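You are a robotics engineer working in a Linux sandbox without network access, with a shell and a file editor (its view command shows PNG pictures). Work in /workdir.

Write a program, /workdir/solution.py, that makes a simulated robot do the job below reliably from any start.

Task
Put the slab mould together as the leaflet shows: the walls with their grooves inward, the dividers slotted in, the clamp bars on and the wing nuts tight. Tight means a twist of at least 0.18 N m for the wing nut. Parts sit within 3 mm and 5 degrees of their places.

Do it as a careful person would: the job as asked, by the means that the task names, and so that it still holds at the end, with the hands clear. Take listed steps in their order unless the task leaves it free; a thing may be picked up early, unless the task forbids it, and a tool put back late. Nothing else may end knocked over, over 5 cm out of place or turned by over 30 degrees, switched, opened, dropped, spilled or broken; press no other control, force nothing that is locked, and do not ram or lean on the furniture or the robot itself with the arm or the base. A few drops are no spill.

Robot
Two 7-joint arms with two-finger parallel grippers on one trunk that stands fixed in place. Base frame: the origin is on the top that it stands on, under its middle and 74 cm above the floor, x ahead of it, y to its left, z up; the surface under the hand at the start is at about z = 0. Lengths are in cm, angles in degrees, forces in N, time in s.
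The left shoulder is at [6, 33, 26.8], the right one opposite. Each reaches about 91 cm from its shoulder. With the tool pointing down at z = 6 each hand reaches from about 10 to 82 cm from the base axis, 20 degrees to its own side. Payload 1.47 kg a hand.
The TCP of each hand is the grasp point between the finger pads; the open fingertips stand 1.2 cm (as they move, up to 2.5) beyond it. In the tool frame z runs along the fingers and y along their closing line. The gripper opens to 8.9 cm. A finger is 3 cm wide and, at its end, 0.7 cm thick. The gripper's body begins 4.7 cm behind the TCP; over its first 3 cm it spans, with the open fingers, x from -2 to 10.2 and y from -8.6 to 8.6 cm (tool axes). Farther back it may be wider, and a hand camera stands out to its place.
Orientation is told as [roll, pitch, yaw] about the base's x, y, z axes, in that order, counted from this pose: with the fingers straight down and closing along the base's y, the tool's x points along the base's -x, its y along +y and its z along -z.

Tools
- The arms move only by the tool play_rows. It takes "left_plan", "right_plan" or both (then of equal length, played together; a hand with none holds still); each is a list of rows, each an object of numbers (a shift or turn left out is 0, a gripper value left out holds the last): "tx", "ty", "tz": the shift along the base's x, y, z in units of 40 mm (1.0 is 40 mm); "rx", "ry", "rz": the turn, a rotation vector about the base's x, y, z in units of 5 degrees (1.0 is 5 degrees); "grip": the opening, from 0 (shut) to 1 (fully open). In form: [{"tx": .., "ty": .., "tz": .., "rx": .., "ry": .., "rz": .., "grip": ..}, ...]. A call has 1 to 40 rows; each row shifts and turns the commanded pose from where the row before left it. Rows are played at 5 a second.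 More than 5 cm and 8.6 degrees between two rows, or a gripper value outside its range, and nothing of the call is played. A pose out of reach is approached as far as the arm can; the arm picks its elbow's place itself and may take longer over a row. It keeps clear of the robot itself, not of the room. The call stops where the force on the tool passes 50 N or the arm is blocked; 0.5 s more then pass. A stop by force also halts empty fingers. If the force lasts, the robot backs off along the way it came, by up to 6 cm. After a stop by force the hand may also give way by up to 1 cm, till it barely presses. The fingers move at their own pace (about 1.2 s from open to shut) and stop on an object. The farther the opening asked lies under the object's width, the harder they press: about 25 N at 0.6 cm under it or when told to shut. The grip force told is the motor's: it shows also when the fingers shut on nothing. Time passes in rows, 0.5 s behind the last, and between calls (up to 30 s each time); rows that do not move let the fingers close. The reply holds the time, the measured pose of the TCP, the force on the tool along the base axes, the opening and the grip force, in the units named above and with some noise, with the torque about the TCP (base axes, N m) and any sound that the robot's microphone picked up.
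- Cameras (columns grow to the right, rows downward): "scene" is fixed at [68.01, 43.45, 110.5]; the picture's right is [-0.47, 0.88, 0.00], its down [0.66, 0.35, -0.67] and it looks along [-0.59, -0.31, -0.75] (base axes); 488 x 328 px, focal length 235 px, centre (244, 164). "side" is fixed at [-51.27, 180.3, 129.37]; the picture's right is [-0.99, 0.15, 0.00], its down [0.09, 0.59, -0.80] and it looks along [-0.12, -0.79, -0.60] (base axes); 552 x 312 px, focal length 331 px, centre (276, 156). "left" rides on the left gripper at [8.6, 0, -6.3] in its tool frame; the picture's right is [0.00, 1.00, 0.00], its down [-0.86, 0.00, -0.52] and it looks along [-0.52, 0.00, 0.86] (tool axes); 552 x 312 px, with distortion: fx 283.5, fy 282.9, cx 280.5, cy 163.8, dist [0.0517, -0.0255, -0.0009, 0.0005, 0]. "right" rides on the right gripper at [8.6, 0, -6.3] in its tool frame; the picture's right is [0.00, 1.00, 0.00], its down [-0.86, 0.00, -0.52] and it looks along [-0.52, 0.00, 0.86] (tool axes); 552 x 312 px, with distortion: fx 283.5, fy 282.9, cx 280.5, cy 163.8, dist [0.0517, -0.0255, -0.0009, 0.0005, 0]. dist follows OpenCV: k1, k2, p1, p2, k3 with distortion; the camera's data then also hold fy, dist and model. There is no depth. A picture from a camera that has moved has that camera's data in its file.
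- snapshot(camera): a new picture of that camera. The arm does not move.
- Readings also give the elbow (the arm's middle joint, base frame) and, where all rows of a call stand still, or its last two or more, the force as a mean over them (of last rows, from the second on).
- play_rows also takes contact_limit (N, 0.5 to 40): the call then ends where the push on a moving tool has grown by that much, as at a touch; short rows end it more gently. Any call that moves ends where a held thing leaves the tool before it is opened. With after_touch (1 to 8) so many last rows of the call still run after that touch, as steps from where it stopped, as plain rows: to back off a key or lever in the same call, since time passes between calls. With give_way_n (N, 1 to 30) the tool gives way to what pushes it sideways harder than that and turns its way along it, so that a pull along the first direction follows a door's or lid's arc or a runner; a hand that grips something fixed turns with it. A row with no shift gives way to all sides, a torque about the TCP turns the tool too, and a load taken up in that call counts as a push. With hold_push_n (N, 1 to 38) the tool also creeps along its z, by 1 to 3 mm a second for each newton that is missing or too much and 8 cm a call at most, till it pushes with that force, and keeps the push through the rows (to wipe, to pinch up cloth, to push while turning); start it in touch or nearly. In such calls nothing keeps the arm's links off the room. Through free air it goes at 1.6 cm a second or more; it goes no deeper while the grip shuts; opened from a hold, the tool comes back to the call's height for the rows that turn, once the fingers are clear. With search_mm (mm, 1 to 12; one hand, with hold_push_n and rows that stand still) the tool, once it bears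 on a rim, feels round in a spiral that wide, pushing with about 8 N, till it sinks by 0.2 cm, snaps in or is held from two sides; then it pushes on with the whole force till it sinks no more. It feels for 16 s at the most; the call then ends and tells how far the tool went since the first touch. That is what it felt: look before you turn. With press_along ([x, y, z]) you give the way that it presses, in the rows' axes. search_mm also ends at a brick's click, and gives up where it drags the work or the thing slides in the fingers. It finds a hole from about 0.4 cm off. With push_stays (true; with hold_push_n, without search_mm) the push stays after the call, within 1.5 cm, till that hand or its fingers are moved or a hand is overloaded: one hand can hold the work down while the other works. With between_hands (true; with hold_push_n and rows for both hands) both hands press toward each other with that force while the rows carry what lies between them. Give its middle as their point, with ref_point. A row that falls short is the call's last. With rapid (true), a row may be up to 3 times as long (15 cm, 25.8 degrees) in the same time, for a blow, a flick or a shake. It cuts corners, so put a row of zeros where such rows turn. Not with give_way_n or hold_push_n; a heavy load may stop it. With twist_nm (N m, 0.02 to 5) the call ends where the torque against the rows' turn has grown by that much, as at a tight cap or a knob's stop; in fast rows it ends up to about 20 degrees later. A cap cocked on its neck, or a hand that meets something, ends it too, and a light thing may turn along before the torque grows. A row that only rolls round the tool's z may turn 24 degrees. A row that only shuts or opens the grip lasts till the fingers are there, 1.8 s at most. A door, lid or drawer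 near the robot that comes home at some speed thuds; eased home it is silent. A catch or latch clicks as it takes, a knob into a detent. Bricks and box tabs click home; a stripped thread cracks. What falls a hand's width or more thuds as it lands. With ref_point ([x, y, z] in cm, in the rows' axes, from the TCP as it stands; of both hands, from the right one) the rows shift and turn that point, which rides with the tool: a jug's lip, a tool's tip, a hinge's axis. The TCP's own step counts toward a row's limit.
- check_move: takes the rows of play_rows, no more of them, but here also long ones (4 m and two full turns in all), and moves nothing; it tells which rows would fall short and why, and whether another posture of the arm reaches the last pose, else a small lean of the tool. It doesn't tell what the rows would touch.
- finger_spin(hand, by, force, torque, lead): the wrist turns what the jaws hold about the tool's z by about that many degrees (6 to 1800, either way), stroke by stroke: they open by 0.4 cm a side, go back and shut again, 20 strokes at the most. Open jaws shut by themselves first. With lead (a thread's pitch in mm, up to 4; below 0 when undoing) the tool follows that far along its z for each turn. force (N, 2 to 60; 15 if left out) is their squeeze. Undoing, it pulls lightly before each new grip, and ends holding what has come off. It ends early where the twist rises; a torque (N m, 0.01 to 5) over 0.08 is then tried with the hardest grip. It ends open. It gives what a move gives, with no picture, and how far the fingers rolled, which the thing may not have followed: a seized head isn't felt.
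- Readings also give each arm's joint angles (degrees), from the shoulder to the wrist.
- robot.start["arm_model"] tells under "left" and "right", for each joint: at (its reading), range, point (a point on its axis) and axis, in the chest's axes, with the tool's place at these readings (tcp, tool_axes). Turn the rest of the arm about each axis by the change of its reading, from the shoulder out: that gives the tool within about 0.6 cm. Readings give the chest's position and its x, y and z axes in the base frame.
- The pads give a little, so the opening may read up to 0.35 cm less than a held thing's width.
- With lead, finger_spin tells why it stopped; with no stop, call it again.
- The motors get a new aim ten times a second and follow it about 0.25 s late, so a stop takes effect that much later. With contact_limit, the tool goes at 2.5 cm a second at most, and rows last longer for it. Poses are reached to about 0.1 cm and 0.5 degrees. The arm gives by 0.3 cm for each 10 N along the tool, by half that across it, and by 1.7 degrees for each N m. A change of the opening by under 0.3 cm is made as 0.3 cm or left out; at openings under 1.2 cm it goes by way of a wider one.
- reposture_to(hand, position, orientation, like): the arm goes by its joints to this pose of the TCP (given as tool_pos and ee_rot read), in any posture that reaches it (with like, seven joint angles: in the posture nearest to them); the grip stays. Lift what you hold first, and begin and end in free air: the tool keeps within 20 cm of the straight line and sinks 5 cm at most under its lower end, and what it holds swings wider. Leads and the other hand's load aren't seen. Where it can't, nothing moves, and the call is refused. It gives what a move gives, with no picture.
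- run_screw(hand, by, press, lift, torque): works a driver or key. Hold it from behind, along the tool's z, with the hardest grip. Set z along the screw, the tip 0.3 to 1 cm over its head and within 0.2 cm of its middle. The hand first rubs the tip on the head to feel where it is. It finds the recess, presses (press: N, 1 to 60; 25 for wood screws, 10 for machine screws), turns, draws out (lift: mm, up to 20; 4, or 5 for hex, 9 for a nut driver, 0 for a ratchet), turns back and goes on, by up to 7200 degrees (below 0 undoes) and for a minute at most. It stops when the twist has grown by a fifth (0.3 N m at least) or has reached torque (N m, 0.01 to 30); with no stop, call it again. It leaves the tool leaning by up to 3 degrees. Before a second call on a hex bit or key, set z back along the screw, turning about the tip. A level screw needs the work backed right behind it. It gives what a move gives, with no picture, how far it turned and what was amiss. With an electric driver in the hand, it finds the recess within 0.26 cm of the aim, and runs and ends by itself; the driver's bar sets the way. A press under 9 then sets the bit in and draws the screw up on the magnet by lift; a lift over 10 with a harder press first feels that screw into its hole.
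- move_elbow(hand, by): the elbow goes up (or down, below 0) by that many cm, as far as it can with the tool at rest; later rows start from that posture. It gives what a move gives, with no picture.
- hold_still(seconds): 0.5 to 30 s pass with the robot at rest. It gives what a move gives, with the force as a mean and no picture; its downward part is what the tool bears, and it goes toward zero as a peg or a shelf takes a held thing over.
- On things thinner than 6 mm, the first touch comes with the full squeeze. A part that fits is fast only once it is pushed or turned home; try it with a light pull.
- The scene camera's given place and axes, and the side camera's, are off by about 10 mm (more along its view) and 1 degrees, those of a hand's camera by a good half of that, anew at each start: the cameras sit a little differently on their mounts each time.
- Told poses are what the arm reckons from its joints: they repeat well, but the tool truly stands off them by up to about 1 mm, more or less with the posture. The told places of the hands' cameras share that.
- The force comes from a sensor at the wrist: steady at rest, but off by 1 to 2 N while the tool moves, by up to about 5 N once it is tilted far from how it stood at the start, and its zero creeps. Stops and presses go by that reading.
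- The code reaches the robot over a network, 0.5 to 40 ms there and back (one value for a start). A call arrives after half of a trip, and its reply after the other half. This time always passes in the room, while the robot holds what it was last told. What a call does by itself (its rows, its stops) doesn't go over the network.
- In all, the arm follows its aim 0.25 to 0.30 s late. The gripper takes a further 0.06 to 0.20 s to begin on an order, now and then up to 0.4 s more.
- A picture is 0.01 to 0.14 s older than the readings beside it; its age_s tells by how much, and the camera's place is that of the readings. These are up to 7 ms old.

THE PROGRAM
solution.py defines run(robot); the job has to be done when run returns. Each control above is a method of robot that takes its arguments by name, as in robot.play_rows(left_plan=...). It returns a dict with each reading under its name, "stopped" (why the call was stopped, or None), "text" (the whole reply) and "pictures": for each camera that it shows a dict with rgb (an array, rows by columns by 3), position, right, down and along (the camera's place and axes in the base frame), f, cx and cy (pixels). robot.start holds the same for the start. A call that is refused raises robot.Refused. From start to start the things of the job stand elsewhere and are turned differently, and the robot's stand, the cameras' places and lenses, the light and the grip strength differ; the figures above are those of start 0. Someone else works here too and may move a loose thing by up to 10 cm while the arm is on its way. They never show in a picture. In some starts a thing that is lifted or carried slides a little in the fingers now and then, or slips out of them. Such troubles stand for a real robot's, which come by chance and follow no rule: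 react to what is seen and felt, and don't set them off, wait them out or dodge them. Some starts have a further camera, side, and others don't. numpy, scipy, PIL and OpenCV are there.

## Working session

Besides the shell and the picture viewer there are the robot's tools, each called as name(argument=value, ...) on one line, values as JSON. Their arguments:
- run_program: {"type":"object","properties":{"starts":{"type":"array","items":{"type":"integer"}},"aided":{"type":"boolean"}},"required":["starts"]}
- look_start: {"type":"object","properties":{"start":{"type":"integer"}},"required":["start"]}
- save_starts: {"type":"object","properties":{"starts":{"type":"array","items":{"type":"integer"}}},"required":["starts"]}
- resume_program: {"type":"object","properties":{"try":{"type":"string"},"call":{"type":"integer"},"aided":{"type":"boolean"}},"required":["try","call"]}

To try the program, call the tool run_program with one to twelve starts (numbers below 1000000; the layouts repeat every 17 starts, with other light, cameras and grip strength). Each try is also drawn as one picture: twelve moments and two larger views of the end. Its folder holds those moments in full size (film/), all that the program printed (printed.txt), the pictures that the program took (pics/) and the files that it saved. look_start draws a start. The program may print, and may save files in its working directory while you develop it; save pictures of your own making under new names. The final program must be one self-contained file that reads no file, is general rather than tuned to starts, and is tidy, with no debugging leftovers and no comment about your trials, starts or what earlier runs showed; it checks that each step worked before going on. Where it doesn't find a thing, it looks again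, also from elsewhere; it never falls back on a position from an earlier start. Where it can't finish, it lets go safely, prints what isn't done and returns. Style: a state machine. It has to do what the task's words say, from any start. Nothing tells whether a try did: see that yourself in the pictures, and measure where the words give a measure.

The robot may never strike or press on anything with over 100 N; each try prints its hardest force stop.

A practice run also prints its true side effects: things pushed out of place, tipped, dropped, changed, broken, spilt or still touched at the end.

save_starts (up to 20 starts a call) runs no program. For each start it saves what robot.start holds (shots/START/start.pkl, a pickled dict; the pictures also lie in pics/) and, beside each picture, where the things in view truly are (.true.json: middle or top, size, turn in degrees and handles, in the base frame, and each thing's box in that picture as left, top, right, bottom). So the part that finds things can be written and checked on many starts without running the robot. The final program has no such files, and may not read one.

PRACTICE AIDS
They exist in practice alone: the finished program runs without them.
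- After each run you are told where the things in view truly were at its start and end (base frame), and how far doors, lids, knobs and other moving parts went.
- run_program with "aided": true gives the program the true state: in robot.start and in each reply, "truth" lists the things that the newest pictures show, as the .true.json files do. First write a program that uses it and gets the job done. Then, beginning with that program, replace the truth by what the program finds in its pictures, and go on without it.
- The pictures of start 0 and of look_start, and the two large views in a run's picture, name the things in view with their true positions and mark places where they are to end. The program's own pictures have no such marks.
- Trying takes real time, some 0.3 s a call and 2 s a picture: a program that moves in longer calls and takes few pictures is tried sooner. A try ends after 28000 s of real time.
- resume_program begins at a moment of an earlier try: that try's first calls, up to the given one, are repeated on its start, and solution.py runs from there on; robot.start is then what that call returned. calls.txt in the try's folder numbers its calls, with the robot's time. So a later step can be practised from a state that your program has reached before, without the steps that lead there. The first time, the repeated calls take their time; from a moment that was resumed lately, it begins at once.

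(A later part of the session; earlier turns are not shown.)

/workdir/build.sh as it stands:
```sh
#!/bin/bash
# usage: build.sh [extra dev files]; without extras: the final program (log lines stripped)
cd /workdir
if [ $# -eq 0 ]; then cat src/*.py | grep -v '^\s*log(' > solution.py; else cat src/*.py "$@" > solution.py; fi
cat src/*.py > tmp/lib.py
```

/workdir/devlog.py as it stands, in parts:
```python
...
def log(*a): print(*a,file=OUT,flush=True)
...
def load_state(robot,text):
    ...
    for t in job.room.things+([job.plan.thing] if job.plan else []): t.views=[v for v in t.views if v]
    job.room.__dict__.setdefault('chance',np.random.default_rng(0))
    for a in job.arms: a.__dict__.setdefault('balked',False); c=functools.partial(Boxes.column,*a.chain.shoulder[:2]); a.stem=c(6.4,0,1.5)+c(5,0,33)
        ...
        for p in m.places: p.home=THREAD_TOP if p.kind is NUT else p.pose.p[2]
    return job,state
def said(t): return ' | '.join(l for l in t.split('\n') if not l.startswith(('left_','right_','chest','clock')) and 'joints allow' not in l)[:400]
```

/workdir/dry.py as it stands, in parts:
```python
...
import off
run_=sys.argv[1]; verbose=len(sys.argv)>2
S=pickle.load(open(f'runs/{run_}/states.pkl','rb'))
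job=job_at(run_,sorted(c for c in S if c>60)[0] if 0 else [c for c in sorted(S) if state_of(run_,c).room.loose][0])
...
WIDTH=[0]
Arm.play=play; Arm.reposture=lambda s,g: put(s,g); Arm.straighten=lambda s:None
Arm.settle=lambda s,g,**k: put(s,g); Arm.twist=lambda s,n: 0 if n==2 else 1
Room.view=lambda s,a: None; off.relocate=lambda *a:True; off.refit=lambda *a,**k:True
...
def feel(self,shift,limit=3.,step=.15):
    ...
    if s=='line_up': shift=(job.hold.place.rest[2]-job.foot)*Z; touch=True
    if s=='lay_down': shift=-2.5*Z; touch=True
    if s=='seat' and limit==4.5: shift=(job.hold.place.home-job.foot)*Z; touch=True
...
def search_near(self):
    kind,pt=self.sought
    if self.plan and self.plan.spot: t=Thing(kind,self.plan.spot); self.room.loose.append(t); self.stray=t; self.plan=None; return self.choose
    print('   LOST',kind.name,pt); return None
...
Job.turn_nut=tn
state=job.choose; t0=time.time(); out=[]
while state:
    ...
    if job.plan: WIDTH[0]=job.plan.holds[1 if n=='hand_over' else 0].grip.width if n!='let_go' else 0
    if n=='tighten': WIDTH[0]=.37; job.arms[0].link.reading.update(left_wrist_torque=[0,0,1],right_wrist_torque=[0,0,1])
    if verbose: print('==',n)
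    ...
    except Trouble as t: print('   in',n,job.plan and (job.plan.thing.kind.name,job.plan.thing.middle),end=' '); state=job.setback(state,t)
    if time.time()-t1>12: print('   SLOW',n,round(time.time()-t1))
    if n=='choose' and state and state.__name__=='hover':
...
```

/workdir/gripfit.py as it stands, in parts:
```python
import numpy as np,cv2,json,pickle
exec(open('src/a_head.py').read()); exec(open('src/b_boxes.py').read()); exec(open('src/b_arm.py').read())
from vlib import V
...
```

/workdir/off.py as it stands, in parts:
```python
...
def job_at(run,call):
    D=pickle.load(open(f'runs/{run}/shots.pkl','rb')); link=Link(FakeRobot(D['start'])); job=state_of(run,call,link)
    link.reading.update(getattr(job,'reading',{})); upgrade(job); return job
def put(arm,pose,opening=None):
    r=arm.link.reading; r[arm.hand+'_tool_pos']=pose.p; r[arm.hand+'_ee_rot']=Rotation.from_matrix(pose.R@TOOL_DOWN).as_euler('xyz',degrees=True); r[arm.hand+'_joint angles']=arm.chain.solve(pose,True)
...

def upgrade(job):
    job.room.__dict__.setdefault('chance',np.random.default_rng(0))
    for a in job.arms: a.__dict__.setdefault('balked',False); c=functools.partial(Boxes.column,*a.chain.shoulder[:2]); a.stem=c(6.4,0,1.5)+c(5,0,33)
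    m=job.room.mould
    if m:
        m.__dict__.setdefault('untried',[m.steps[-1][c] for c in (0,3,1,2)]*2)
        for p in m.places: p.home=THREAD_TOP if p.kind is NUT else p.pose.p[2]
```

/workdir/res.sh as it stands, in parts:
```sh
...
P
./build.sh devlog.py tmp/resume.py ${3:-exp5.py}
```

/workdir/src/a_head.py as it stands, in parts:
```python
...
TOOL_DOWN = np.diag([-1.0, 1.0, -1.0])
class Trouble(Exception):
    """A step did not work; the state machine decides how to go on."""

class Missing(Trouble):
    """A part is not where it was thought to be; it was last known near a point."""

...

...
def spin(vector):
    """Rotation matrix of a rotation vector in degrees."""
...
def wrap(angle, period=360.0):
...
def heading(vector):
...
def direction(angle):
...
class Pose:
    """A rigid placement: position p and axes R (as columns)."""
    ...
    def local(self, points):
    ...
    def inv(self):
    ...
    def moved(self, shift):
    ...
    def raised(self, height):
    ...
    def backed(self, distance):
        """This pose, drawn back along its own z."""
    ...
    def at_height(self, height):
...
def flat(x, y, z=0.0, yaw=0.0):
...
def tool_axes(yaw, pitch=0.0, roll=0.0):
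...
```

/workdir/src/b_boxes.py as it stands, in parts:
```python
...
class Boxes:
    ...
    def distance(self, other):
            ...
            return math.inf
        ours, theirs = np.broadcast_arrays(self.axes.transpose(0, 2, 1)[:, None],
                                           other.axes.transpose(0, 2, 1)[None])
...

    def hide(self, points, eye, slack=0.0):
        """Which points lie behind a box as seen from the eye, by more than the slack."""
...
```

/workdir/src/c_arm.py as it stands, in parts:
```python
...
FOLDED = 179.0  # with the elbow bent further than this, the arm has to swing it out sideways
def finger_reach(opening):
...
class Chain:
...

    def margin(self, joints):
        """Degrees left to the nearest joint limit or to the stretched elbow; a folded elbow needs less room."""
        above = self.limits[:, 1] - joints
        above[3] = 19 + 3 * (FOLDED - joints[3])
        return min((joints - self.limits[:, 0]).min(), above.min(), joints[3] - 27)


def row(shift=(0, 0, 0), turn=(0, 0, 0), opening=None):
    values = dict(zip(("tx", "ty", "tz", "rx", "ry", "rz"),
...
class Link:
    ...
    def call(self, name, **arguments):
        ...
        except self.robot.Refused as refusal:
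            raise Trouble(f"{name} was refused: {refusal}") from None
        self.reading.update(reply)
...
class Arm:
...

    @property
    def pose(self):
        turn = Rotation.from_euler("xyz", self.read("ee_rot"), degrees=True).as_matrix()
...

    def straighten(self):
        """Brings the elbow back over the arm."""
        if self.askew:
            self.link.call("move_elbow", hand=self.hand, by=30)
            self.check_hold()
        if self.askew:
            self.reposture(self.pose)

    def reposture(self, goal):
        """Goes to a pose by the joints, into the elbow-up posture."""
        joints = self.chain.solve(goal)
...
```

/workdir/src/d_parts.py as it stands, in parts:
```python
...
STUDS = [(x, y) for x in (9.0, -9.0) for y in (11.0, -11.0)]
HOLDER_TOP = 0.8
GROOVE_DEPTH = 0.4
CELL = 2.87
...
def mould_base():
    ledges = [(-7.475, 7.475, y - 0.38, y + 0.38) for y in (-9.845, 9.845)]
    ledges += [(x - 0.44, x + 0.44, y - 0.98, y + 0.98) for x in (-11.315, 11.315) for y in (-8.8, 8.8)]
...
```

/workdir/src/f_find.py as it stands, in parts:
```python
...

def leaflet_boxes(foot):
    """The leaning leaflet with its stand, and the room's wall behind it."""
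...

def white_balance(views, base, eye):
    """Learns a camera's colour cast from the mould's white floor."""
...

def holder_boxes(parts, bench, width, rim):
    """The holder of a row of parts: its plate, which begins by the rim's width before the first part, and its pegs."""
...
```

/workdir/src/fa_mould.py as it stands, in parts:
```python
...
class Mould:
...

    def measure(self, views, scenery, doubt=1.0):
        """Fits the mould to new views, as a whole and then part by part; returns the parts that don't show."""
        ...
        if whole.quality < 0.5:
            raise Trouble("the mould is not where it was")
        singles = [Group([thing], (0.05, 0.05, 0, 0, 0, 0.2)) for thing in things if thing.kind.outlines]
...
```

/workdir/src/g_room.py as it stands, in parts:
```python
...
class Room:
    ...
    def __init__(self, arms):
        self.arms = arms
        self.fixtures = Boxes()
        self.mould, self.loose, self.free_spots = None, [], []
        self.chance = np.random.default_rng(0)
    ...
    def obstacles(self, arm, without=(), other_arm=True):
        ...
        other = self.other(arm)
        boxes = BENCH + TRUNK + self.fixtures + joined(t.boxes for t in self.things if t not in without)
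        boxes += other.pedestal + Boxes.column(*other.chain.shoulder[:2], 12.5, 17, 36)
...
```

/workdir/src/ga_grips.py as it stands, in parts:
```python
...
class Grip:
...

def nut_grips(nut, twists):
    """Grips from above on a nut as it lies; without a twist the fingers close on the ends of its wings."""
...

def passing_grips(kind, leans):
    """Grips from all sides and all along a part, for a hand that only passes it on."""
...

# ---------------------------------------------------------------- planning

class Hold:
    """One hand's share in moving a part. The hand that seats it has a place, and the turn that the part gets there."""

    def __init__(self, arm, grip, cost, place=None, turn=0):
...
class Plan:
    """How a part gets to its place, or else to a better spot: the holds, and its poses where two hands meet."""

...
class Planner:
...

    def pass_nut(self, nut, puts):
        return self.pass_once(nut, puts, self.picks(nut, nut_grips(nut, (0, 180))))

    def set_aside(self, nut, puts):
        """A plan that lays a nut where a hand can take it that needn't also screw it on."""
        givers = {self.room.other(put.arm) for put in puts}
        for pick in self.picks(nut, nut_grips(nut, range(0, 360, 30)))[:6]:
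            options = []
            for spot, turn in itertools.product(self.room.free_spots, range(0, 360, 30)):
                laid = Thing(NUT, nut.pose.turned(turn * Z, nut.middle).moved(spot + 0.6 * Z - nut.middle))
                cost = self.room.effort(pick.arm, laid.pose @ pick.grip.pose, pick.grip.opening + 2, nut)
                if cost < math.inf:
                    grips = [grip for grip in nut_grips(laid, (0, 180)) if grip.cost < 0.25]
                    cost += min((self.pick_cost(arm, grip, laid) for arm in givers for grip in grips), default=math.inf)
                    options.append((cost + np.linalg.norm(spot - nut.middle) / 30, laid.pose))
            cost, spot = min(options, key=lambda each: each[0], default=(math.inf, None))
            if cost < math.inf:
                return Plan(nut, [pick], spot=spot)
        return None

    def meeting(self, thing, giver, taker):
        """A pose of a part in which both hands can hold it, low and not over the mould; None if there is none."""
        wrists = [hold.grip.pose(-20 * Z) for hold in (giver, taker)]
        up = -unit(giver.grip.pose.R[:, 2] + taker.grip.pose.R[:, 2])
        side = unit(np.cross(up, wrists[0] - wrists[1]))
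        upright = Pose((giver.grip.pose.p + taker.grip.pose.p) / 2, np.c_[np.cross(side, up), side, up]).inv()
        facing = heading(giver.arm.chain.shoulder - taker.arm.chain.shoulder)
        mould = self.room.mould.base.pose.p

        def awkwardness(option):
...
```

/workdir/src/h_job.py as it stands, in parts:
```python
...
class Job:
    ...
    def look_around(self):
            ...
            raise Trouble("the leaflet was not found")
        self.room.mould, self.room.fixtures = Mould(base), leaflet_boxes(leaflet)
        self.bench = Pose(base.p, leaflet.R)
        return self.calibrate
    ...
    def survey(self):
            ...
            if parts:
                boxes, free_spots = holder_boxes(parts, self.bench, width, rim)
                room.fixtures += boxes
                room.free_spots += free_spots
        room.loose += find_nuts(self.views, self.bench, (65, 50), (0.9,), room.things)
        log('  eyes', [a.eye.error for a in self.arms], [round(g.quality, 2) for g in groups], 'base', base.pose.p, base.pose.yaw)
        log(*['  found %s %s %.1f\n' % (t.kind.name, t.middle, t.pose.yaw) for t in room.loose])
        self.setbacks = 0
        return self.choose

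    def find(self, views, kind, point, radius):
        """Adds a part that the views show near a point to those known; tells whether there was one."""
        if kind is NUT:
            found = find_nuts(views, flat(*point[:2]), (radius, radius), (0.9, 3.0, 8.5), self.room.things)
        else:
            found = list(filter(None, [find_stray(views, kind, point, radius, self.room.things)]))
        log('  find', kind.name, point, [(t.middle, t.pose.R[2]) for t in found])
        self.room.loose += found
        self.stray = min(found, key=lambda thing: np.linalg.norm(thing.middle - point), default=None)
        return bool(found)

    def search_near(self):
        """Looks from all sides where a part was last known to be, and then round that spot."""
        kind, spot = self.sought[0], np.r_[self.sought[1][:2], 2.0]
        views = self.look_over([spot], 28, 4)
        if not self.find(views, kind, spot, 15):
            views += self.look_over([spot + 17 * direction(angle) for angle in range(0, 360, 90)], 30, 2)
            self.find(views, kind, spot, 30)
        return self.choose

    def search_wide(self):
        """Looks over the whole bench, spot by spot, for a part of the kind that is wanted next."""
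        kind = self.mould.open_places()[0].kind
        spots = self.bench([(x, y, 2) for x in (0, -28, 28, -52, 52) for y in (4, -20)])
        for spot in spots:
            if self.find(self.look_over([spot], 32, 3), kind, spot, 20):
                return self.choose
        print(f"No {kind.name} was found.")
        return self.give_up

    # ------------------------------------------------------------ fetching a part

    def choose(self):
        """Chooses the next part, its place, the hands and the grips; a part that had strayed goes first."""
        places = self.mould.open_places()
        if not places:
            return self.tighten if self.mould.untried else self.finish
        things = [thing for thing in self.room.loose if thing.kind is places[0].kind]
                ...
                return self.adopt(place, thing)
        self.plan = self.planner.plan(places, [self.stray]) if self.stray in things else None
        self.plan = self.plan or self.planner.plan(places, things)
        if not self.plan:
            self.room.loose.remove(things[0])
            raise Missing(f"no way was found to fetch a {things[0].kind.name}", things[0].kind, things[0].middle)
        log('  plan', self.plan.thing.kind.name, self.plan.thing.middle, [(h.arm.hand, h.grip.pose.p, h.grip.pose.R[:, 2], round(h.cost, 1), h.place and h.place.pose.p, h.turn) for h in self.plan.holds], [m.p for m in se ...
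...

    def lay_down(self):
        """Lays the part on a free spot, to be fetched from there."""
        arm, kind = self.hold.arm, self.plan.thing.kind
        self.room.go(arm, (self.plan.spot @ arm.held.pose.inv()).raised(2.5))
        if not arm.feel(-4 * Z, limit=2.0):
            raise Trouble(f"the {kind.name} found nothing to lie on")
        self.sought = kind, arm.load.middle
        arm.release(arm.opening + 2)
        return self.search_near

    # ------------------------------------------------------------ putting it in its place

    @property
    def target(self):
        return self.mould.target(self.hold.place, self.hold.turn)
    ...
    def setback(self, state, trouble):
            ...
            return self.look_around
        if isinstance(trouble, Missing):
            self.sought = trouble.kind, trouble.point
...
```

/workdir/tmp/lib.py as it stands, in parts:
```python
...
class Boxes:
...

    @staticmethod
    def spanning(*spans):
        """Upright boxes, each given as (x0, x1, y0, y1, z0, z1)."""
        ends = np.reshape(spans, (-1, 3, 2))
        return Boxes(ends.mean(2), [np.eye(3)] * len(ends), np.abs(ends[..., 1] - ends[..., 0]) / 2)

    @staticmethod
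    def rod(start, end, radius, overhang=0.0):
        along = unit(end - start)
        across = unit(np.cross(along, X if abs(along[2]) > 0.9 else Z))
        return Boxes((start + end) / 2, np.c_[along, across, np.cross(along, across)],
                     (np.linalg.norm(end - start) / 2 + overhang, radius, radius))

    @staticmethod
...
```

View /workdir/tmp/m1.png

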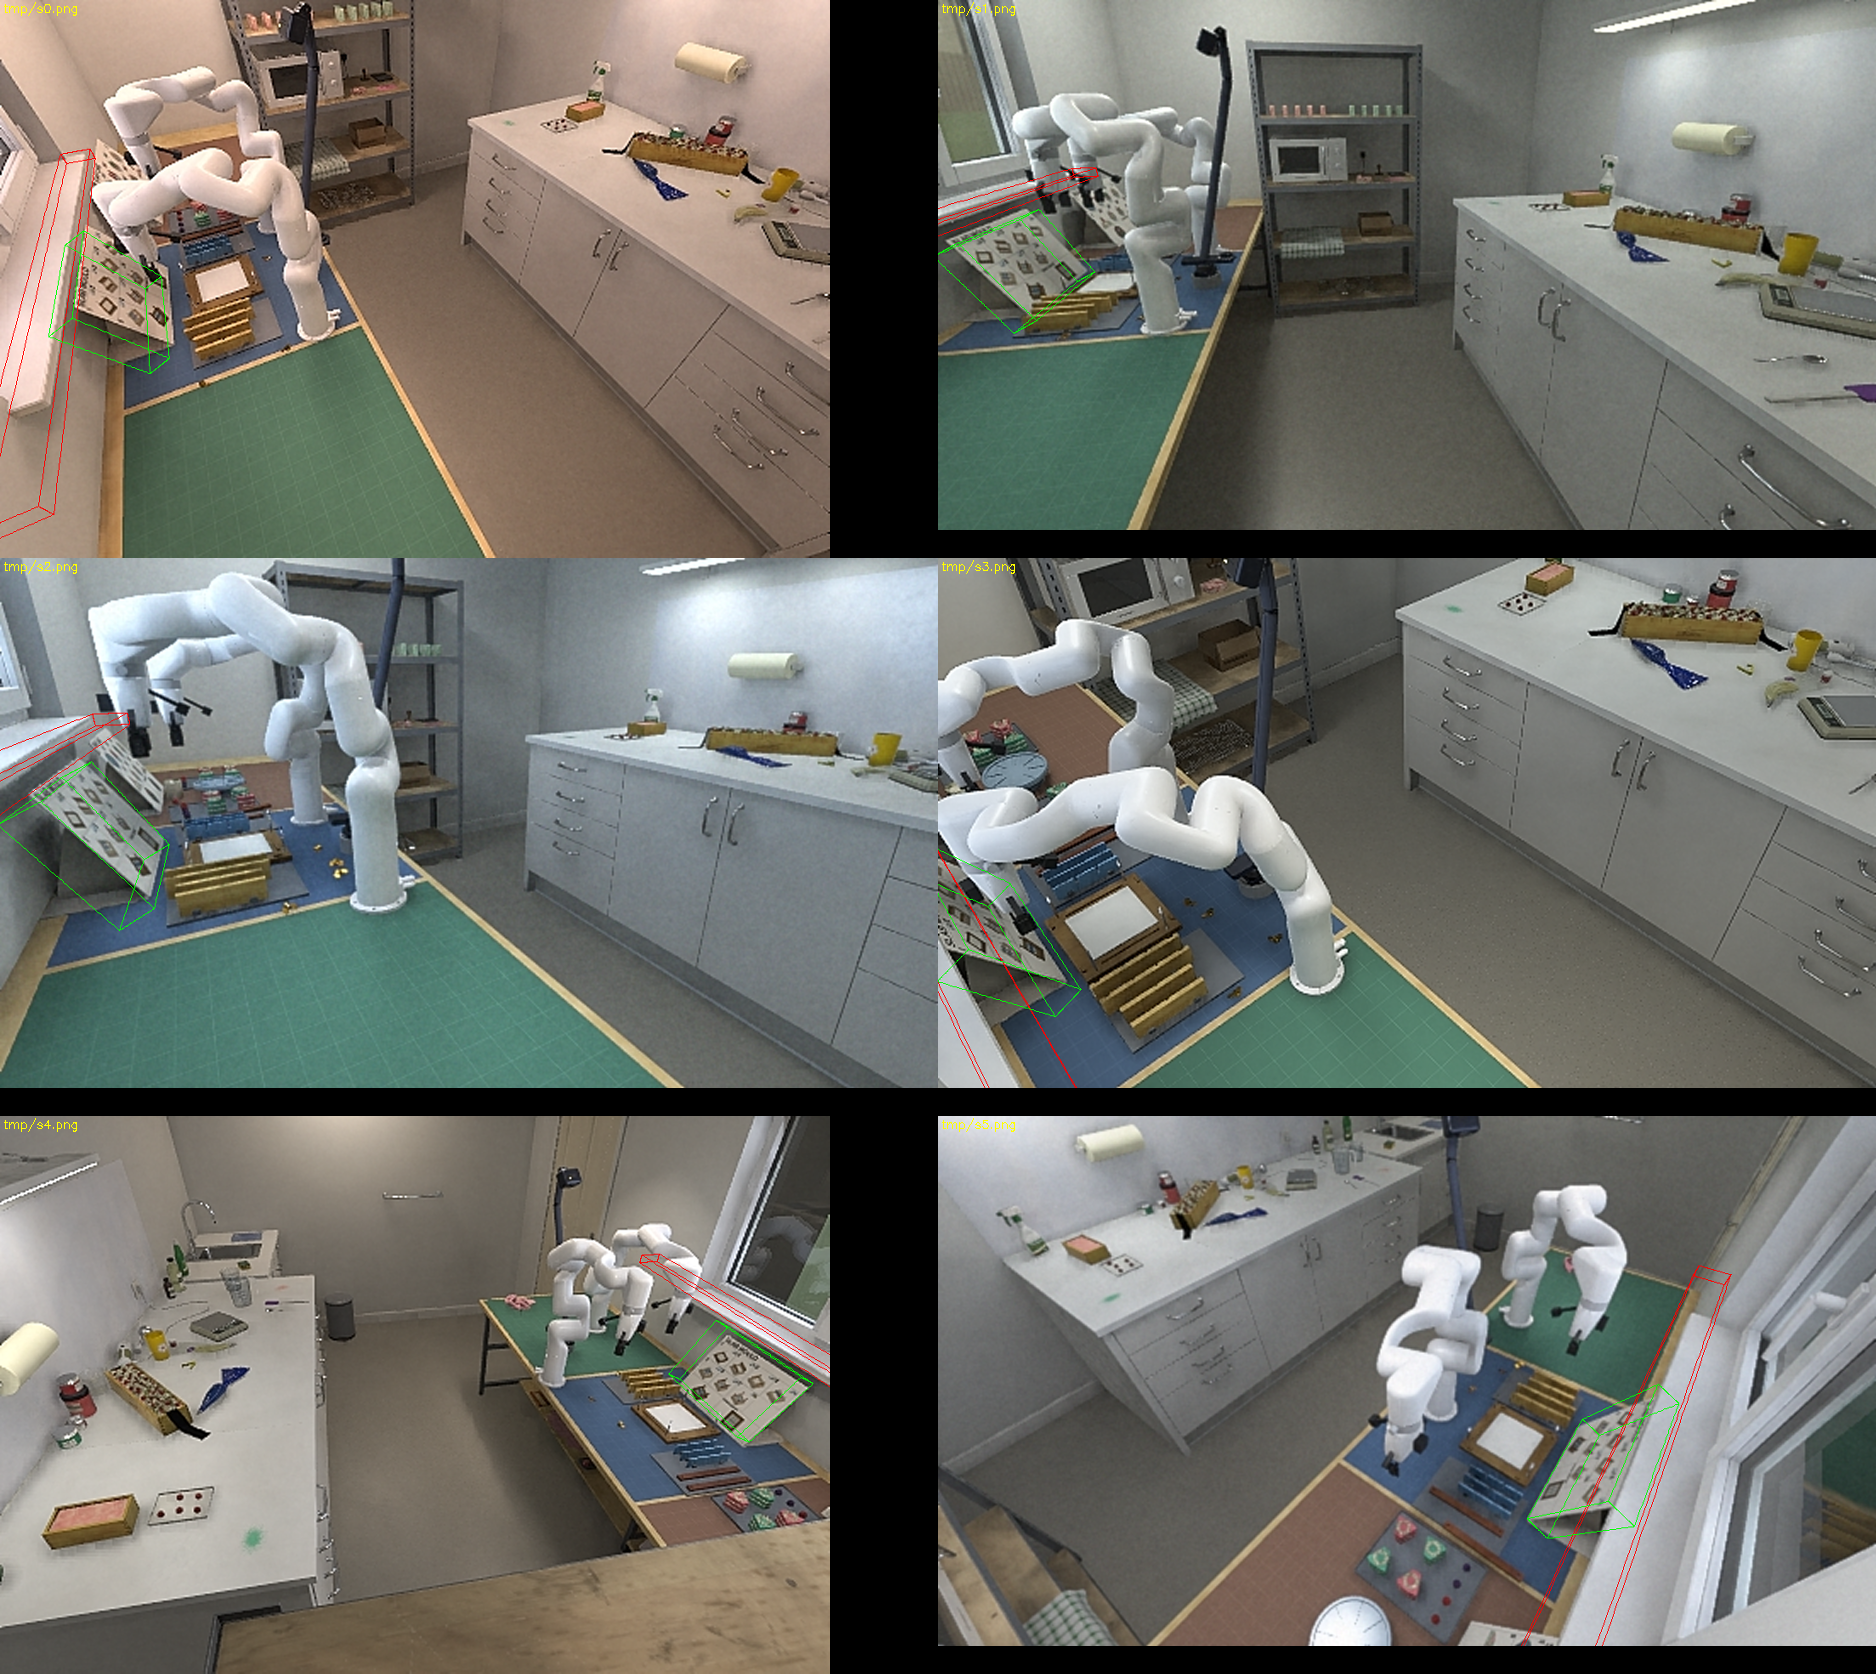

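```bash
cd /workdir && grep -c "reposture" runs/027_*/out.txt; grep -h " way " runs/027_*/out.txt | sort | uniq -c | sort -rn | head -8; python - <<'E'
p='src/a_head.py'; s=open(p).read()
s=s.replace('''class Missing(Trouble):''','''class Refusal(Trouble):
    """The robot would not carry out a call."""


class MouldMoved(Trouble):
    """The mould is not where it was thought to be."""


class Missing(Trouble):''')
open(p,'w').write(s)

p='src/c_arm.py'; s=open(p).read()
s=s.replace('''            raise Trouble(f"{name} was refused: {refusal}") from None''','''            raise Refusal(f"{name} was refused: {refusal}") from None''')
s=s.replace('''        if self.askew:
            self.link.call("move_elbow", hand=self.hand, by=30)
            self.check_hold()
        if self.askew:
            self.reposture(self.pose)
''','''        with contextlib.suppress(Refusal):
            if self.askew:
                self.link.call("move_elbow", hand=self.hand, by=30)
                self.check_hold()
            if self.askew:
                self.reposture(self.pose)
''')
old=s[s.index("    def margin(self, joints):"):s.index("def row(")]
new='''    def margin(self, joints):
        """Degrees left to the nearest joint limit, to a stretched elbow or wrist, or to a fully folded elbow."""
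        folding = 19 + 3 * (FOLDED - joints[3] - 7 * abs(math.sin(math.radians(joints[4]))))
        above = np.delete(self.limits[:, 1] - joints, 3)
        return min((joints - self.limits[:, 0]).min(), above.min(), joints[3] - 27, joints[5] - 3, folding)


'''
s=s.replace(old,new)
open(p,'w').write(s)

p='src/f_find.py'; s=open(p).read()
old=s[s.index("def leaflet_boxes(foot):"):s.index("def white_balance")]
new='''def leaflet_boxes(foot, left=-22.5, right=22.5):
    """A leaning leaflet with its stand."""
    sheet = Boxes.spanning((left, right, 0, 8, 0, 30)).placed(Pose(R=spin(-26.8 * X)))
    return (sheet + Boxes.spanning((left, right, 12, 20, 0, 27))).placed(foot)


def wall_boxes(foot):
    """The room's wall behind the leaflet, and its window sill."""
    return Boxes.spanning((-200, 200, 17.5, 40, 0, 150), (-200, 200, 8.5, 20, 29, 37)).placed(foot)


'''
s=s.replace(old,new)
old=s[s.index("def holder_boxes("):]
new='''class Holder:
    """The holder of a row of parts: a plate with pegs, which begins by the rim's width before the first part."""

    def __init__(self, parts, bench, width, rim):
        first = min(parts, key=lambda part: abs(bench.local(part.pose.p)[0]))
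        frame = flat(*first.pose.p, heading(first.pose.R[:, 0] * np.sign(first.pose.R[:, 0] @ bench.R[:, 1])))
        away = -np.sign(frame.local(bench.p)[1])
        near, far = -rim * away, (width - rim) * away
        self.boxes = Boxes.spanning((-17, 11, near, far, -HOLDER_TOP, -0.1)).placed(frame)
        for part in parts:
            half = part.kind.width / 2 + 0.65
            self.boxes += Boxes.spanning(*[(x - 0.75, x + 0.75, -half, half, 0, 1.1) for x in (-5.5, 5.5)]).placed(part.pose)
        self.free_spots = list(frame([(x, y, 0) for x in (-11.5, 0) for y in np.linspace(near, far, 5)[1:-1]]))
        self.beyond = Boxes.spanning((-22, 16, far + 3.5 * away, far + 60 * away, -HOLDER_TOP, 5.4)).placed(frame)
'''
s=s.replace(old,new)
open(p,'w').write(s)

p='src/g_room.py'; s=open(p).read()
s=s.replace('''        self.fixtures = Boxes()
''','''        self.fixtures, self.other_work = Boxes(), Boxes()
''')
s=s.replace("boxes = BENCH + TRUNK + self.fixtures + joined(","boxes = BENCH + TRUNK + self.fixtures + self.other_work + joined(")
open(p,'w').write(s)

p='src/ga_grips.py'; s=open(p).read()
old=s[s.index("def nut_grips("):s.index("def passing_grips(")]
new='''def nut_grips(nut, twists, pitches, offsets):
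    """Grips from above on a nut as it lies; without a twist the fingers close on the ends of its wings.

    Leaning fingers take it with their low corners, and then hold the hub better than the wings.
    """
    corners, hub, grips = nut.pose(NUT_PIECES.reshape(-1, 3)), nut.pose(0.7 * Z), []
    for twist, pitch, offset in itertools.product(twists, pitches, offsets):
        yaw = nut.pose.yaw + 90 + twist
        across, R = (corners - hub) @ direction(yaw + 90), tool_axes(yaw, pitch)
        shift = (offset - np.clip(0.035 * pitch, -1.15, 1.15)) * direction(yaw)
        shift += (across.max() + across.min()) / 2 * direction(yaw + 90)
        tip = Pose(hub + shift, R).at_height(corners[:, 2].min() + 0.12 + 1.5 * abs(R[2, 0]))
        cost = abs(offset) / 2 + (pitch / 16) ** 2 * (1.5 if abs(wrap(twist, 180)) < 35 else 1)
        width = np.ptp(across)
        grips.append(Grip(nut.pose.inv() @ tip.backed(finger_reach(width)), width, width + 1.0, cost, low=True))
    return grips


SEATING_GRIPS = {kind: side_grips(kind, [0], offsets, [(pitch, 0) for pitch in (0, 12, -12, 24)]) for kind, offsets in (
    (LONG_WALL, (1.6, 4.0)), (SHORT_WALL, (1.5, 4.0)), (TWO_SLOT, (1.5, 4.0)), (ONE_SLOT, (2.4, 4.5)), (BAR, (4.6, 7.0)))}
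SEATING_GRIPS[NUT] = [Grip(Pose(1.3 * Z, TOOL_DOWN).backed(finger_reach(NUT.width)), NUT.width, 1.5, 0.0)]
RAIL_GRIPS = [Grip(Pose((0, side * RAIL_AT, PLATE_TOP + 0.2), tool_axes(yaw)).backed(finger_reach(RAIL_WIDTH)),
                   RAIL_WIDTH, RAIL_WIDTH + 0.65, 0.0) for side in (1, -1) for yaw in (0, 180)]


'''
s=s.replace(old,new)
old=s[s.index("    def pass_nut("):s.index("    def meeting(")]
new='''    def pass_nut(self, nut, puts):
        return self.pass_once(nut, puts, self.picks(nut, nut_grips(nut, (0, 180), (0, 12, -12), (0, 0.5, -0.5, 0.9, -0.9))))

    def set_aside(self, nut, _):
        """A plan that takes a nut however it can be had, and lays it where either hand can take it from all sides."""
        grips = nut_grips(nut, range(0, 360, 15), (0, 14, -14, 23, -23, 30, -30, 38, -36, 46), (0, 0.5, -0.5))
        picks = self.picks(nut, grips)
        options = []
        for spot in self.room.free_spots if picks else []:
            poses = [Pose(spot + 0.1 * Z, tool_axes(yaw)).backed(finger_reach(0)) for yaw in range(0, 360, 30)]
            efforts = {arm: np.array([self.room.effort(arm, pose, 5.0, nut) for pose in poses]) for arm in self.room.arms}
            worst = sum(min(9, each.reshape(2, -1).min(0).max()) for each in efforts.values())
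            options += [(worst + effort, pose) for effort, pose in zip(efforts[picks[0].arm], poses)]
        cost, pose = min(options, key=lambda each: each[0], default=(math.inf, None))
        return Plan(nut, picks[:1], spot=pose) if cost < math.inf else None

    def best_slide(self):
        """The shift of the empty base that leaves the fewest places out of both hands' reach."""
        base, best = self.room.mould.base, (math.inf, None)
        start, around = base.pose, self.room.fixtures + joined(thing.boxes for thing in self.room.loose)
        for way in np.zeros(3), Y, -Y, X, -X:
            base.pose = start @ Pose(SLIDE * way)
            if best[0] > 0 and (not way.any() or base.boxes.distance(around) > 0.5):
                count = sum(not self.puts([place]) for place in self.room.mould.places)
                best = min(best, (count, base.pose.p - start.p), key=lambda each: each[0])
        base.pose = start
        return best[1]

'''
s=s.replace(old,new)
s=s.replace('''    """How a part gets to its place, or else to a better spot: the holds, and its poses where two hands meet."""''','''    """How a part gets to its place: the holds, and its poses where two hands meet.

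    A plan with a spot only lays the part down again, with the tool at that pose.
    """''')
s=s.replace('''# ---------------------------------------------------------------- planning
''','''# ---------------------------------------------------------------- planning

SLIDE = 4.0

''')
open(p,'w').write(s)

p='src/d_parts.py'; s=open(p).read()
s=s.replace("ledges = [(-7.475, 7.475, y - 0.38, y + 0.38) for y in (-9.845, 9.845)]","ledges = [(-7.475, 7.475, y - RAIL_WIDTH / 2, y + RAIL_WIDTH / 2) for y in (-RAIL_AT, RAIL_AT)]")
s=s.replace("HOLDER_TOP = 0.8\n","RAIL_AT, RAIL_WIDTH = 9.845, 0.76\nHOLDER_TOP = 0.8\n")
open(p,'w').write(s)

p='src/fa_mould.py'; s=open(p).read()
s=s.replace('raise Trouble("the mould is not where it was")','raise MouldMoved("the mould is not where it was")')
s=s.replace('''    def measure(self, views''','''    def move_to(self, pose):
        """Notes that the base stands at another pose, with all that is on it."""
        motion = pose @ self.base.pose.inv()
        for thing in self.things:
            thing.pose = motion @ thing.pose

    def measure(self, views''')
open(p,'w').write(s)

p='src/h_job.py'; s=open(p).read()
s=s.replace('''        self.room.mould, self.room.fixtures = Mould(base), leaflet_boxes(leaflet)
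''','''        self.room.mould, self.room.fixtures = Mould(base), leaflet_boxes(leaflet) + wall_boxes(leaflet)
        self.room.other_work = leaflet_boxes(leaflet, 36, 120)
''')
s=s.replace('''                boxes, free_spots = holder_boxes(parts, self.bench, width, rim)
                room.fixtures += boxes
                room.free_spots += free_spots
''','''                holder = Holder(parts, self.bench, width, rim)
                room.fixtures += holder.boxes
                room.free_spots += holder.free_spots
                room.other_work += holder.beyond if ONE_SLOT in kinds else Boxes()
''')
s=s.replace('''        self.setbacks = 0
        return self.choose

    def find(self''','''        self.setbacks = 0
        return self.make_room

    def make_room(self):
        """Where a place lies too near a shoulder for either hand, draws the empty base a little way on by a rail."""
        base, shift = self.mould.base, self.planner.best_slide()
        log('  slide', shift)
        holds = [hold for hold in self.planner.picks(base, RAIL_GRIPS)
                 if self.room.effort(hold.arm, (base.pose @ hold.grip.pose).moved(shift), 1, base) < math.inf]
        if not shift.any() or not holds:
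            return self.choose
        arm, grip = holds[0].arm, holds[0].grip
        self.room.park(self.room.other(arm))
        arm.set_opening(grip.opening)
        self.room.go(arm, (base.pose @ grip.pose).raised(8))
        arm.straighten()
        self.mould.measure([self.room.view(arm)], self.room.things)
        goal = base.pose @ grip.pose
        arm.line(goal.raised(1.5))
        arm.feel(goal.p - arm.pose.p)
        if arm.pose.p[2] > goal.p[2] + 0.3 or not grip.fits(arm.shut()):
            arm.release(grip.opening)
            raise Trouble("the fingers missed the base's rail")
        start = arm.pose.p
        arm.feel(shift, limit=25, step=0.3)
        log('  slid', arm.pose.p - start, arm.wrench())
        self.mould.move_to(base.pose.moved((arm.pose.p - start) * [1, 1, 0]))
        arm.release(grip.opening)
        self.mould.measure([self.room.view(arm)], self.room.things)
        return self.choose

    def find_mould(self):
        """Looks for the mould anew, from all sides."""
        base = self.mould.base.pose
        for arm in self.arms:
            self.room.back_out(arm)
        views = self.look_over([base(FLOOR_TOP * Z)], 36, 5)
        found = find_base(views)
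        if found is None:
            raise MouldMoved("the mould was not found")
        self.mould.move_to(flat(*found.p[:2], base.p[2], base.yaw + wrap(found.yaw - base.yaw, 90)))
        self.mould.measure(views, self.room.things, 1.5)
        return self.regroup

    def find(self''')
s=s.replace('''        self.plan = self.planner.plan(places, [self.stray]) if self.stray in things else None
        self.plan = self.plan or self.planner.plan(places, things)
        if not self.plan:
''','''        self.plan = self.planner.plan(places, [self.stray]) if self.stray in things else None
        self.plan = self.plan or self.planner.plan(places, things)
        if not self.plan:
            self.room.other_work = Boxes()
''')
old=s[s.index("    def lay_down(self):"):s.index("    # ------------------------------------------------------------ putting it in its place")]
new='''    def lay_down(self):
        """Lays the part on a free spot, to be fetched from there."""
        arm, kind = self.hold.arm, self.plan.thing.kind
        self.room.park(self.room.other(arm))
        self.room.go(arm, self.plan.spot.raised(6))
        arm.line(self.plan.spot.raised(2))
        if not arm.feel(-3 * Z, limit=2.0):
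            raise Trouble(f"the {kind.name} found nothing to lie on")
        self.sought = kind, arm.pose.p
        self.setbacks += 1
        arm.release(arm.opening + 2)
        return self.search_near if self.setbacks <= SETBACKS_PER_PART else self.give_up

'''
s=s.replace(old,new)
s=s.replace('''        if isinstance(trouble, Missing):''','''        if isinstance(trouble, MouldMoved) or state == self.find_mould:
            return self.find_mould
        if isinstance(trouble, Missing):''')
open(p,'w').write(s)
E
grep -n "make_room\|regroup" src/h_job.py
```

```text
runs/027_start1/out.txt:7
runs/027_start12/out.txt:33
runs/027_start15/out.txt:21
runs/027_start2/out.txt:13
runs/027_start3/out.txt:29
runs/027_start5/out.txt:25
runs/027_start6/out.txt:30
runs/027_start9/out.txt:29
      3    way left winding 2.0 16
      2    way left winding 2.0 56
      2    way left winding 2.0 54
      2    way left winding 2.0 22
      2    way left winding 2.0 14
      1    way left winding 2.0 62
      1    way left winding 2.0 33
      1    way left winding 2.0 32
127:        return self.make_room
129:    def make_room(self):
168:        return self.regroup
558:        return self.regroup
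560:    def regroup(self):
```

```bash
cd /workdir && grep -h "reposture" runs/027_start3/out.txt | head -30; grep -h -m3 -A3 "move_elbow" runs/027_start3/calls.txt | cut -c1-300; grep -c move_elbow runs/027_start3/calls.txt; grep -c reposture runs/027_start3/calls.txt
```

```text
   reposture left [  31.7   -5.5   -2.3   98.    -0.2   87.4 -150.5]
   reposture right [  74.9  -38.3  -39.9  115.1  -23.6   95.6 -140.8]
   reposture right [-11.2 -27.4  18.3 116.4   8.1  89.8 141. ]
   reposture right [ -2.8 -29.9 -20.6 117.6 -10.3  90.7  91. ]
   reposture right [-43.4 -32.9 -23.8 118.8 -12.8  91.9  24.2]
   reposture left [-30.3 -27.8 -22.9 122.1 -15.5  86.4  28.9]
   reposture right [-49.6 -27.1  14.4 123.3   6.7  83.3  51.3]
   reposture right [ -7.6 -26.4  24.  121.3  10.5  83.2 105.4]
   reposture left [-53.  -43.7  13.2 146.1   9.2  77.1  35.7]
   reposture left [-25.  -28.3 -16.9 123.7  -7.9  83.9 -13.3]
   reposture right [-55.1 -28.4  15.4 124.1   7.6  83.7  31.9]
   reposture right [-22.2 -28.2  20.3 136.5  10.1  70.3  59.1]
   reposture right [ -5.1 -28.9 -17.6 124.3  -8.6  83.5 -36.8]
   reposture right [-60.4 -31.4 -13.  126.6  -6.7  84.    1.4]
   reposture left [ -28.6  -19.4  -26.8  166.3   39.5   47.8 -133.9]
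   reposture left [ -6.8 -25.7  26.7 167.5 -27.   43.3 118.8]
   reposture left [  4.2 -31.7 -34.  166.6  -4.5  40.6  93.8]
   reposture left [ -5.1 -24.3  24.8 166.9 -28.9  44.1 121.3]
   reposture left [  3.8 -40.3 -16.6 175.4 -25.7  36.7 -65.5]
   reposture left [-30.2 -28.2  20.7 164.4  14.1  43.2 127.6]
   reposture left [-25.2 -31.9  17.2 168.8  12.6  39.1  50. ]
   reposture left [  3.5 -41.1 -18.6 175.7 -24.9  36.6 -65. ]
   reposture left [-45.7 -25.6  20.9 163.2  29.2  47.6  83.8]
   reposture left [ -8.6 -25.5 -24.7 165.5  13.8  44.2 -67.8]
   reposture left [ -31.3  -28.4   21.9  164.6   15.    43.1 -132.1]
   reposture left [ -32.5  -28.4  -26.2  172.4   36.3   46.1 -127.4]
   reposture left [ -30.7  -32.8   15.9  167.    12.6   45.7 -105.7]
   reposture left [-29.5 -28.1  19.7 164.4  13.7  43.   59.1]
   reposture left [  5.4 -17.7 -31.3 155.9   3.8  49.8 -78.9]
25 32.7 s move_elbow
26 34.0 s reposture_to
27 38.8 s play_rows
28 39.9 s move_elbow
29 41.2 s reposture_to
30 44.8 s play_rows
31 45.8 s move_elbow
32 47.2 s reposture_to
33 48.8 s play_rows
34 52.0 s play_rows
37
29
```

```bash
cd /workdir && python - <<'E'
p='src/c_arm.py'; s=open(p).read()
old=s[s.index("    @property\n    def askew"):s.index("    def reposture(")]
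new='''    def straighten(self):
        """Brings the elbow back over the arm where it has wandered off sideways without need."""
        plain = self.chain.solve(self.pose)
        if plain is not None and self.chain.folding(plain) < FOLDED:
            elbows = [self.chain.frames(joints)[1][2:4] for joints in (plain, self.read("joint angles"))]
            if np.linalg.norm(elbows[0] - elbows[1], axis=1).max() > 4:
                with contextlib.suppress(Refusal):
                    self.reposture(self.pose)

'''
s=s.replace(old,new)
old=s[s.index("    def margin(self, joints):"):s.index("def row(")]
new='''    @staticmethod
    def folding(joints):
        """The bend of the elbow; a forearm that is rolled sideways comes nearer to the shoulder."""
        return joints[3] + 7 * abs(math.sin(math.radians(joints[4])))

    def margin(self, joints):
        """Degrees left to the nearest joint limit, to a stretched elbow or wrist, or to a fully folded elbow."""
        above = np.delete(self.limits[:, 1] - joints, 3)
        return min((joints - self.limits[:, 0]).min(), above.min(), joints[3] - 27, joints[5] - 3,
                   19 + 3 * (FOLDED - self.folding(joints)))


'''
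s=s.replace(old,new)
open(p,'w').write(s)

# upgrade old states
up='''
def upgrade(job):
    room=job.room
    room.__dict__.setdefault('chance',np.random.default_rng(0))
    for a in job.arms: a.__dict__.setdefault('balked',False); c=functools.partial(Boxes.column,*a.chain.shoulder[:2]); a.stem=c(6.4,0,1.5)+c(5,0,33)
    m=room.mould
    if m:
        m.__dict__.setdefault('untried',[m.steps[-1][c] for c in (0,3,1,2)]*2)
        for p in m.places: p.home=THREAD_TOP if p.kind is NUT else p.pose.p[2]
    if 'other_work' not in room.__dict__:
        f=room.fixtures; foot=Pose(f.centres[2],f.axes[2])@Pose((0,-29.75,-75))
        room.fixtures=leaflet_boxes(foot)+wall_boxes(foot)+Boxes(f.centres[3:],f.axes[3:],f.halves[3:]); room.other_work=leaflet_boxes(foot,36,120)
        parts=[t for t in room.loose if t.kind in (ONE_SLOT,TWO_SLOT)]
        if parts: room.other_work+=Holder(parts,job.bench,21.5,1.75).beyond
'''
p='off.py'; s=open(p).read(); s=s[:s.index("\ndef upgrade(job):")]+up; open(p,'w').write(s)
p='devlog.py'; s=open(p).read()
a=s.index("    job.room.__dict__.setdefault('chance'"); b=s.index("    return job,state\ndef said")
s=s[:a]+"    upgrade(job)\n"+s[b:]+up
open(p,'w').write(s)
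p='dry.py'; s=open(p).read()
s=s.replace("run_=sys.argv[1]; verbose","run_=sys.argv[1]; run_=run_ if '_' in run_ else ('015_start2' if run_=='2' else glob.glob(f'runs/02[23]_start{run_}')[0][5:]); verbose")
s=s.replace("t=Thing(kind,self.plan.spot);","t=Thing(kind,Pose(self.plan.spot(2.37*Z)+.6*Z,spin(np.random.uniform(0,360)*Z)@spin(115*X)).backed(1.05));")
s=s.replace("if s=='lay_down': shift=-2.5*Z","if s=='lay_down': shift=-2*Z")
s=s.replace("state=job.choose; t0","np.random.seed(0); state=job.make_room; t0")
s=s.replace("    if n=='tighten': WIDTH","    if n=='make_room': WIDTH[0]=RAIL_WIDTH; b0=job.mould.base.pose.p\n    if n=='tighten': WIDTH")
s=s.replace("    if time.time()-t1>12","    if n=='make_room' and (b0!=job.mould.base.pose.p).any(): out.append('slide%s'%(job.mould.base.pose.p-b0).round(1))\n    if time.time()-t1>20")
s=s.replace("Arm.settle=","Arm.wrench=lambda s:0; Arm.settle=")
open(p,'w').write(s)
E
./build.sh devlog.py exp5.py; cat > dryall.sh <<'E'
#!/bin/bash
cd /workdir; L=${@:-$(seq 0 16)}
export OMP_NUM_THREADS=1 OPENBLAS_NUM_THREADS=1
echo $L | tr ' ' '\n' | xargs -P2 -I{} sh -c 'python dry.py {} > tmp/dry{}.txt 2>&1'
for n in $L; do grep -v "put together" tmp/dry$n.txt | tail -12 | cut -c1-260; done
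E
chmod +x dryall.sh; ./dryall.sh 13 7 6 8 3 16 14 10
```

```text
Traceback (most recent call last):
  File "/workdir/dry.py", line 54, in <module>
    try: state=state()
               ~~~~~^^
  File "<string>", line 2233, in seat
  File "<string>", line 2248, in press_home
TypeError: 'int' object is not iterable
Traceback (most recent call last):
  File "/workdir/dry.py", line 54, in <module>
    try: state=state()
               ~~~~~^^
  File "<string>", line 2233, in seat
  File "<string>", line 2248, in press_home
TypeError: 'int' object is not iterable
Traceback (most recent call last):
  File "/workdir/dry.py", line 54, in <module>
    try: state=state()
               ~~~~~^^
  File "<string>", line 2233, in seat
  File "<string>", line 2248, in press_home
TypeError: 'int' object is not iterable
Traceback (most recent call last):
  File "/workdir/dry.py", line 54, in <module>
    try: state=state()
               ~~~~~^^
  File "<string>", line 2233, in seat
  File "<string>", line 2248, in press_home
TypeError: 'int' object is not iterable
Traceback (most recent call last):
  File "/workdir/dry.py", line 54, in <module>
    try: state=state()
               ~~~~~^^
  File "<string>", line 2233, in seat
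  File "<string>", line 2248, in press_home
TypeError: 'int' object is not iterable
Traceback (most recent call last):
  File "/workdir/dry.py", line 54, in <module>
    try: state=state()
               ~~~~~^^
  File "<string>", line 2233, in seat
  File "<string>", line 2248, in press_home
TypeError: 'int' object is not iterable
Traceback (most recent call last):
  File "/workdir/dry.py", line 54, in <module>
    try: state=state()
               ~~~~~^^
  File "<string>", line 2233, in seat
  File "<string>", line 2248, in press_home
TypeError: 'int' object is not iterable
Traceback (most recent call last):
  File "/workdir/dry.py", line 54, in <module>
    try: state=state()
               ~~~~~^^
  File "<string>", line 2233, in seat
  File "<string>", line 2248, in press_home
TypeError: 'int' object is not iterable
```

```bash
cd /workdir && python - <<'E'
p='src/b_boxes.py'; s=open(p).read()
old=s[s.index("        ours, theirs = np.broadcast_arrays"):s.index("    def hide(")]
new='''        between = other.centres[None] - self.centres[:, None]
        outside = np.maximum(np.abs(np.einsum("abi,bij->abj", between, other.axes)) - other.halves, 0)
        rough = np.linalg.norm(outside, axis=2)
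        a, b = np.nonzero(rough - np.linalg.norm(self.halves, axis=1)[:, None] <= rough.min())
        ours, theirs = self.axes[a].transpose(0, 2, 1), other.axes[b].transpose(0, 2, 1)
        crossed = np.cross(ours[:, :, None], theirs[:, None]).reshape(-1, 9, 3)
        lengths = np.linalg.norm(crossed, axis=2, keepdims=True)
        tests = np.concatenate([ours, theirs, np.where(lengths > 1e-3, crossed / np.maximum(lengths, 1e-3), Z)], 1)
        apart = np.abs(tests @ between[a, b, :, None])
        apart -= np.abs(tests @ self.axes[a]) @ self.halves[a, :, None]
        apart -= np.abs(tests @ other.axes[b]) @ other.halves[b, :, None]
        return float(apart.max(1).min())

'''
s=s.replace(old,new); open(p,'w').write(s)
p='dry.py'; s=open(p).read(); s=s.replace("Arm.wrench=lambda s:0","Arm.wrench=lambda s:[]"); open(p,'w').write(s)
E
./build.sh devlog.py exp5.py; OMP_NUM_THREADS=1 python -m cProfile -o tmp/prof dry.py 13 & cd /workdir; OMP_NUM_THREADS=1 python dry.py 7; wait; python -c "
import pstats; pstats.Stats('/workdir/tmp/prof').sort_stats('cumtime').print_stats(32)" | cut -c1-150 | tail -36
```

```text
   SLOW choose 36
The mould is put together.
022_start7 slide[ 4.  0. -0.] lon:r1 lon:r5 sho:l1 sho:r1 two:r1 one:r1 one:r1 cla:r1 cla:rlr6 win:r1 win:lr7 win:l*3 win:lr2 win:r*5 win:lr2 rows 3899 cpu 83
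   SLOW choose 33
   SLOW choose 33
   in choose None Setback: no way was found to fetch a wing nut.
   LOST wing nut [ 2.682 45.01   0.446]
023_start13 lon:l1 lon:l7 sho:l1 sho:l1 two:r1 one:r1 one:r1 cla:r0 cla:rl8 win:lr2 win:l*2 win:rl2 win:l*1 win:rl3 rows 2825 cpu 145

   ncalls  tottime  percall  cumtime  percall filename:lineno(function)
    380/1    0.042    0.000  145.503  145.503 {built-in method builtins.exec}
        1    0.002    0.002  145.503  145.503 dry.py:1(<module>)
       15    0.001    0.000  111.293    7.420 <string>:2050(choose)
       15    0.001    0.000  111.278    7.419 <string>:1740(plan)
    26622    0.096    0.000  101.971    0.004 <string>:1437(gap)
  116/115    0.000    0.000   98.795    0.859 {built-in method builtins.next}
       21    0.002    0.000   98.744    4.702 <string>:1752(<genexpr>)
    10076    0.097    0.000   93.518    0.009 <string>:1444(effort)
    38129    7.455    0.000   93.198    0.002 <string>:272(solve)
    15526    0.019    0.000   88.881    0.006 {built-in method builtins.any}
1709240/788597    0.596    0.000   88.040    0.000 {built-in method builtins.sorted}
       94    0.000    0.000   87.709    0.933 <string>:1708(cheapest_first)
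     2181    0.011    0.000   87.706    0.040 <string>:1709(<genexpr>)
    22910    0.032    0.000   67.069    0.003 <string>:1447(<genexpr>)
       40    0.000    0.000   64.410    1.610 <string>:1726(picks)
     7348    0.027    0.000   64.401    0.009 <string>:1727(<genexpr>)
     7308    0.054    0.000   64.370    0.009 <string>:1719(pick_cost)
        4    0.003    0.001   60.300   15.075 <string>:1790(set_aside)
   379329   18.503    0.000   41.062    0.000 <string>:255(frames)
      272    0.001    0.000   37.592    0.138 {built-in method builtins.all}
       10    0.000    0.000   32.946    3.295 <string>:1774(pass_once)
       10    0.000    0.000   32.247    3.225 <string>:1754(relay)
       28    0.000    0.000   32.172    1.149 <string>:1760(<genexpr>)
       14    0.000    0.000   32.172    2.298 <string>:1758(<lambda>)
       14    0.081    0.006   32.172    2.298 <string>:1815(meeting)
    20077    0.163    0.000   28.291    0.001 <string>:1432(clearance)
       54    0.000    0.000   23.302    0.432 <string>:1729(puts)
     2686    0.011    0.000   23.294    0.009 <string>:1736(<genexpr>)
50326/42706    0.017    0.000   23.293    0.001 {built-in method builtins.max}
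     9800    0.013    0.000   23.277    0.002 <string>:1737(<genexpr>)
     2632    0.016    0.000   23.263    0.009 <string>:1731(effort)
```

```bash
cd /workdir && cat > t29.py <<'E'
from t20 import *
for n in (13,7):
    job=job_of(n); room=job.room; base=job.mould.base; start=base.pose
    for way in (np.zeros(3),Y,-Y,X,-X):
        base.pose=start@Pose(4*way)
        f=room.fixtures
        print(n,base.pose.p,[round(base.boxes.distance(Boxes(f.centres[i],f.axes[i],f.halves[i])),1) for i in range(len(f.centres)) if base.boxes.distance(Boxes(f.centres[i],f.axes[i],f.halves[i]))<3],[(t.kind.name,round(base.boxes.distance(t.boxes),1)) for t in room.loose if base.boxes.distance(t.boxes)<3],sum(not job.planner.puts([p]) for p in job.mould.places) if way[0]==0 else '')
E
python t29.py
```

```text
13 [30.035 27.871  0.031] [2.3] [('wing nut', 2.2)] 1
13 [26.036 27.933  0.031] [2.3] [('wing nut', 2.2)] 2
13 [34.035 27.809  0.031] [1.9, 2.3] [] 1
13 [30.097 31.871  0.031] [-0.7, -0.1, -0.3] [('long wall', 0.3), ('wing nut', -1.2)] 
13 [29.973 23.872  0.031] [-0.1, 1.0, 0.8] [('two-slot divider', 1.5)] 
7 [ 30.126 -33.443  -0.103] [] [] 2
7 [ 26.126 -33.47   -0.103] [] [('wing nut', 1.7)] 3
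7 [ 34.126 -33.417  -0.103] [2.5] [] 0
7 [ 30.1   -29.443  -0.103] [-0.4, 0.8, 0.9] [('long wall', 1.5)] 
7 [ 30.153 -37.443  -0.103] [-0.6, 0.5, 0.7] [('two-slot divider', 1.1)] 
```

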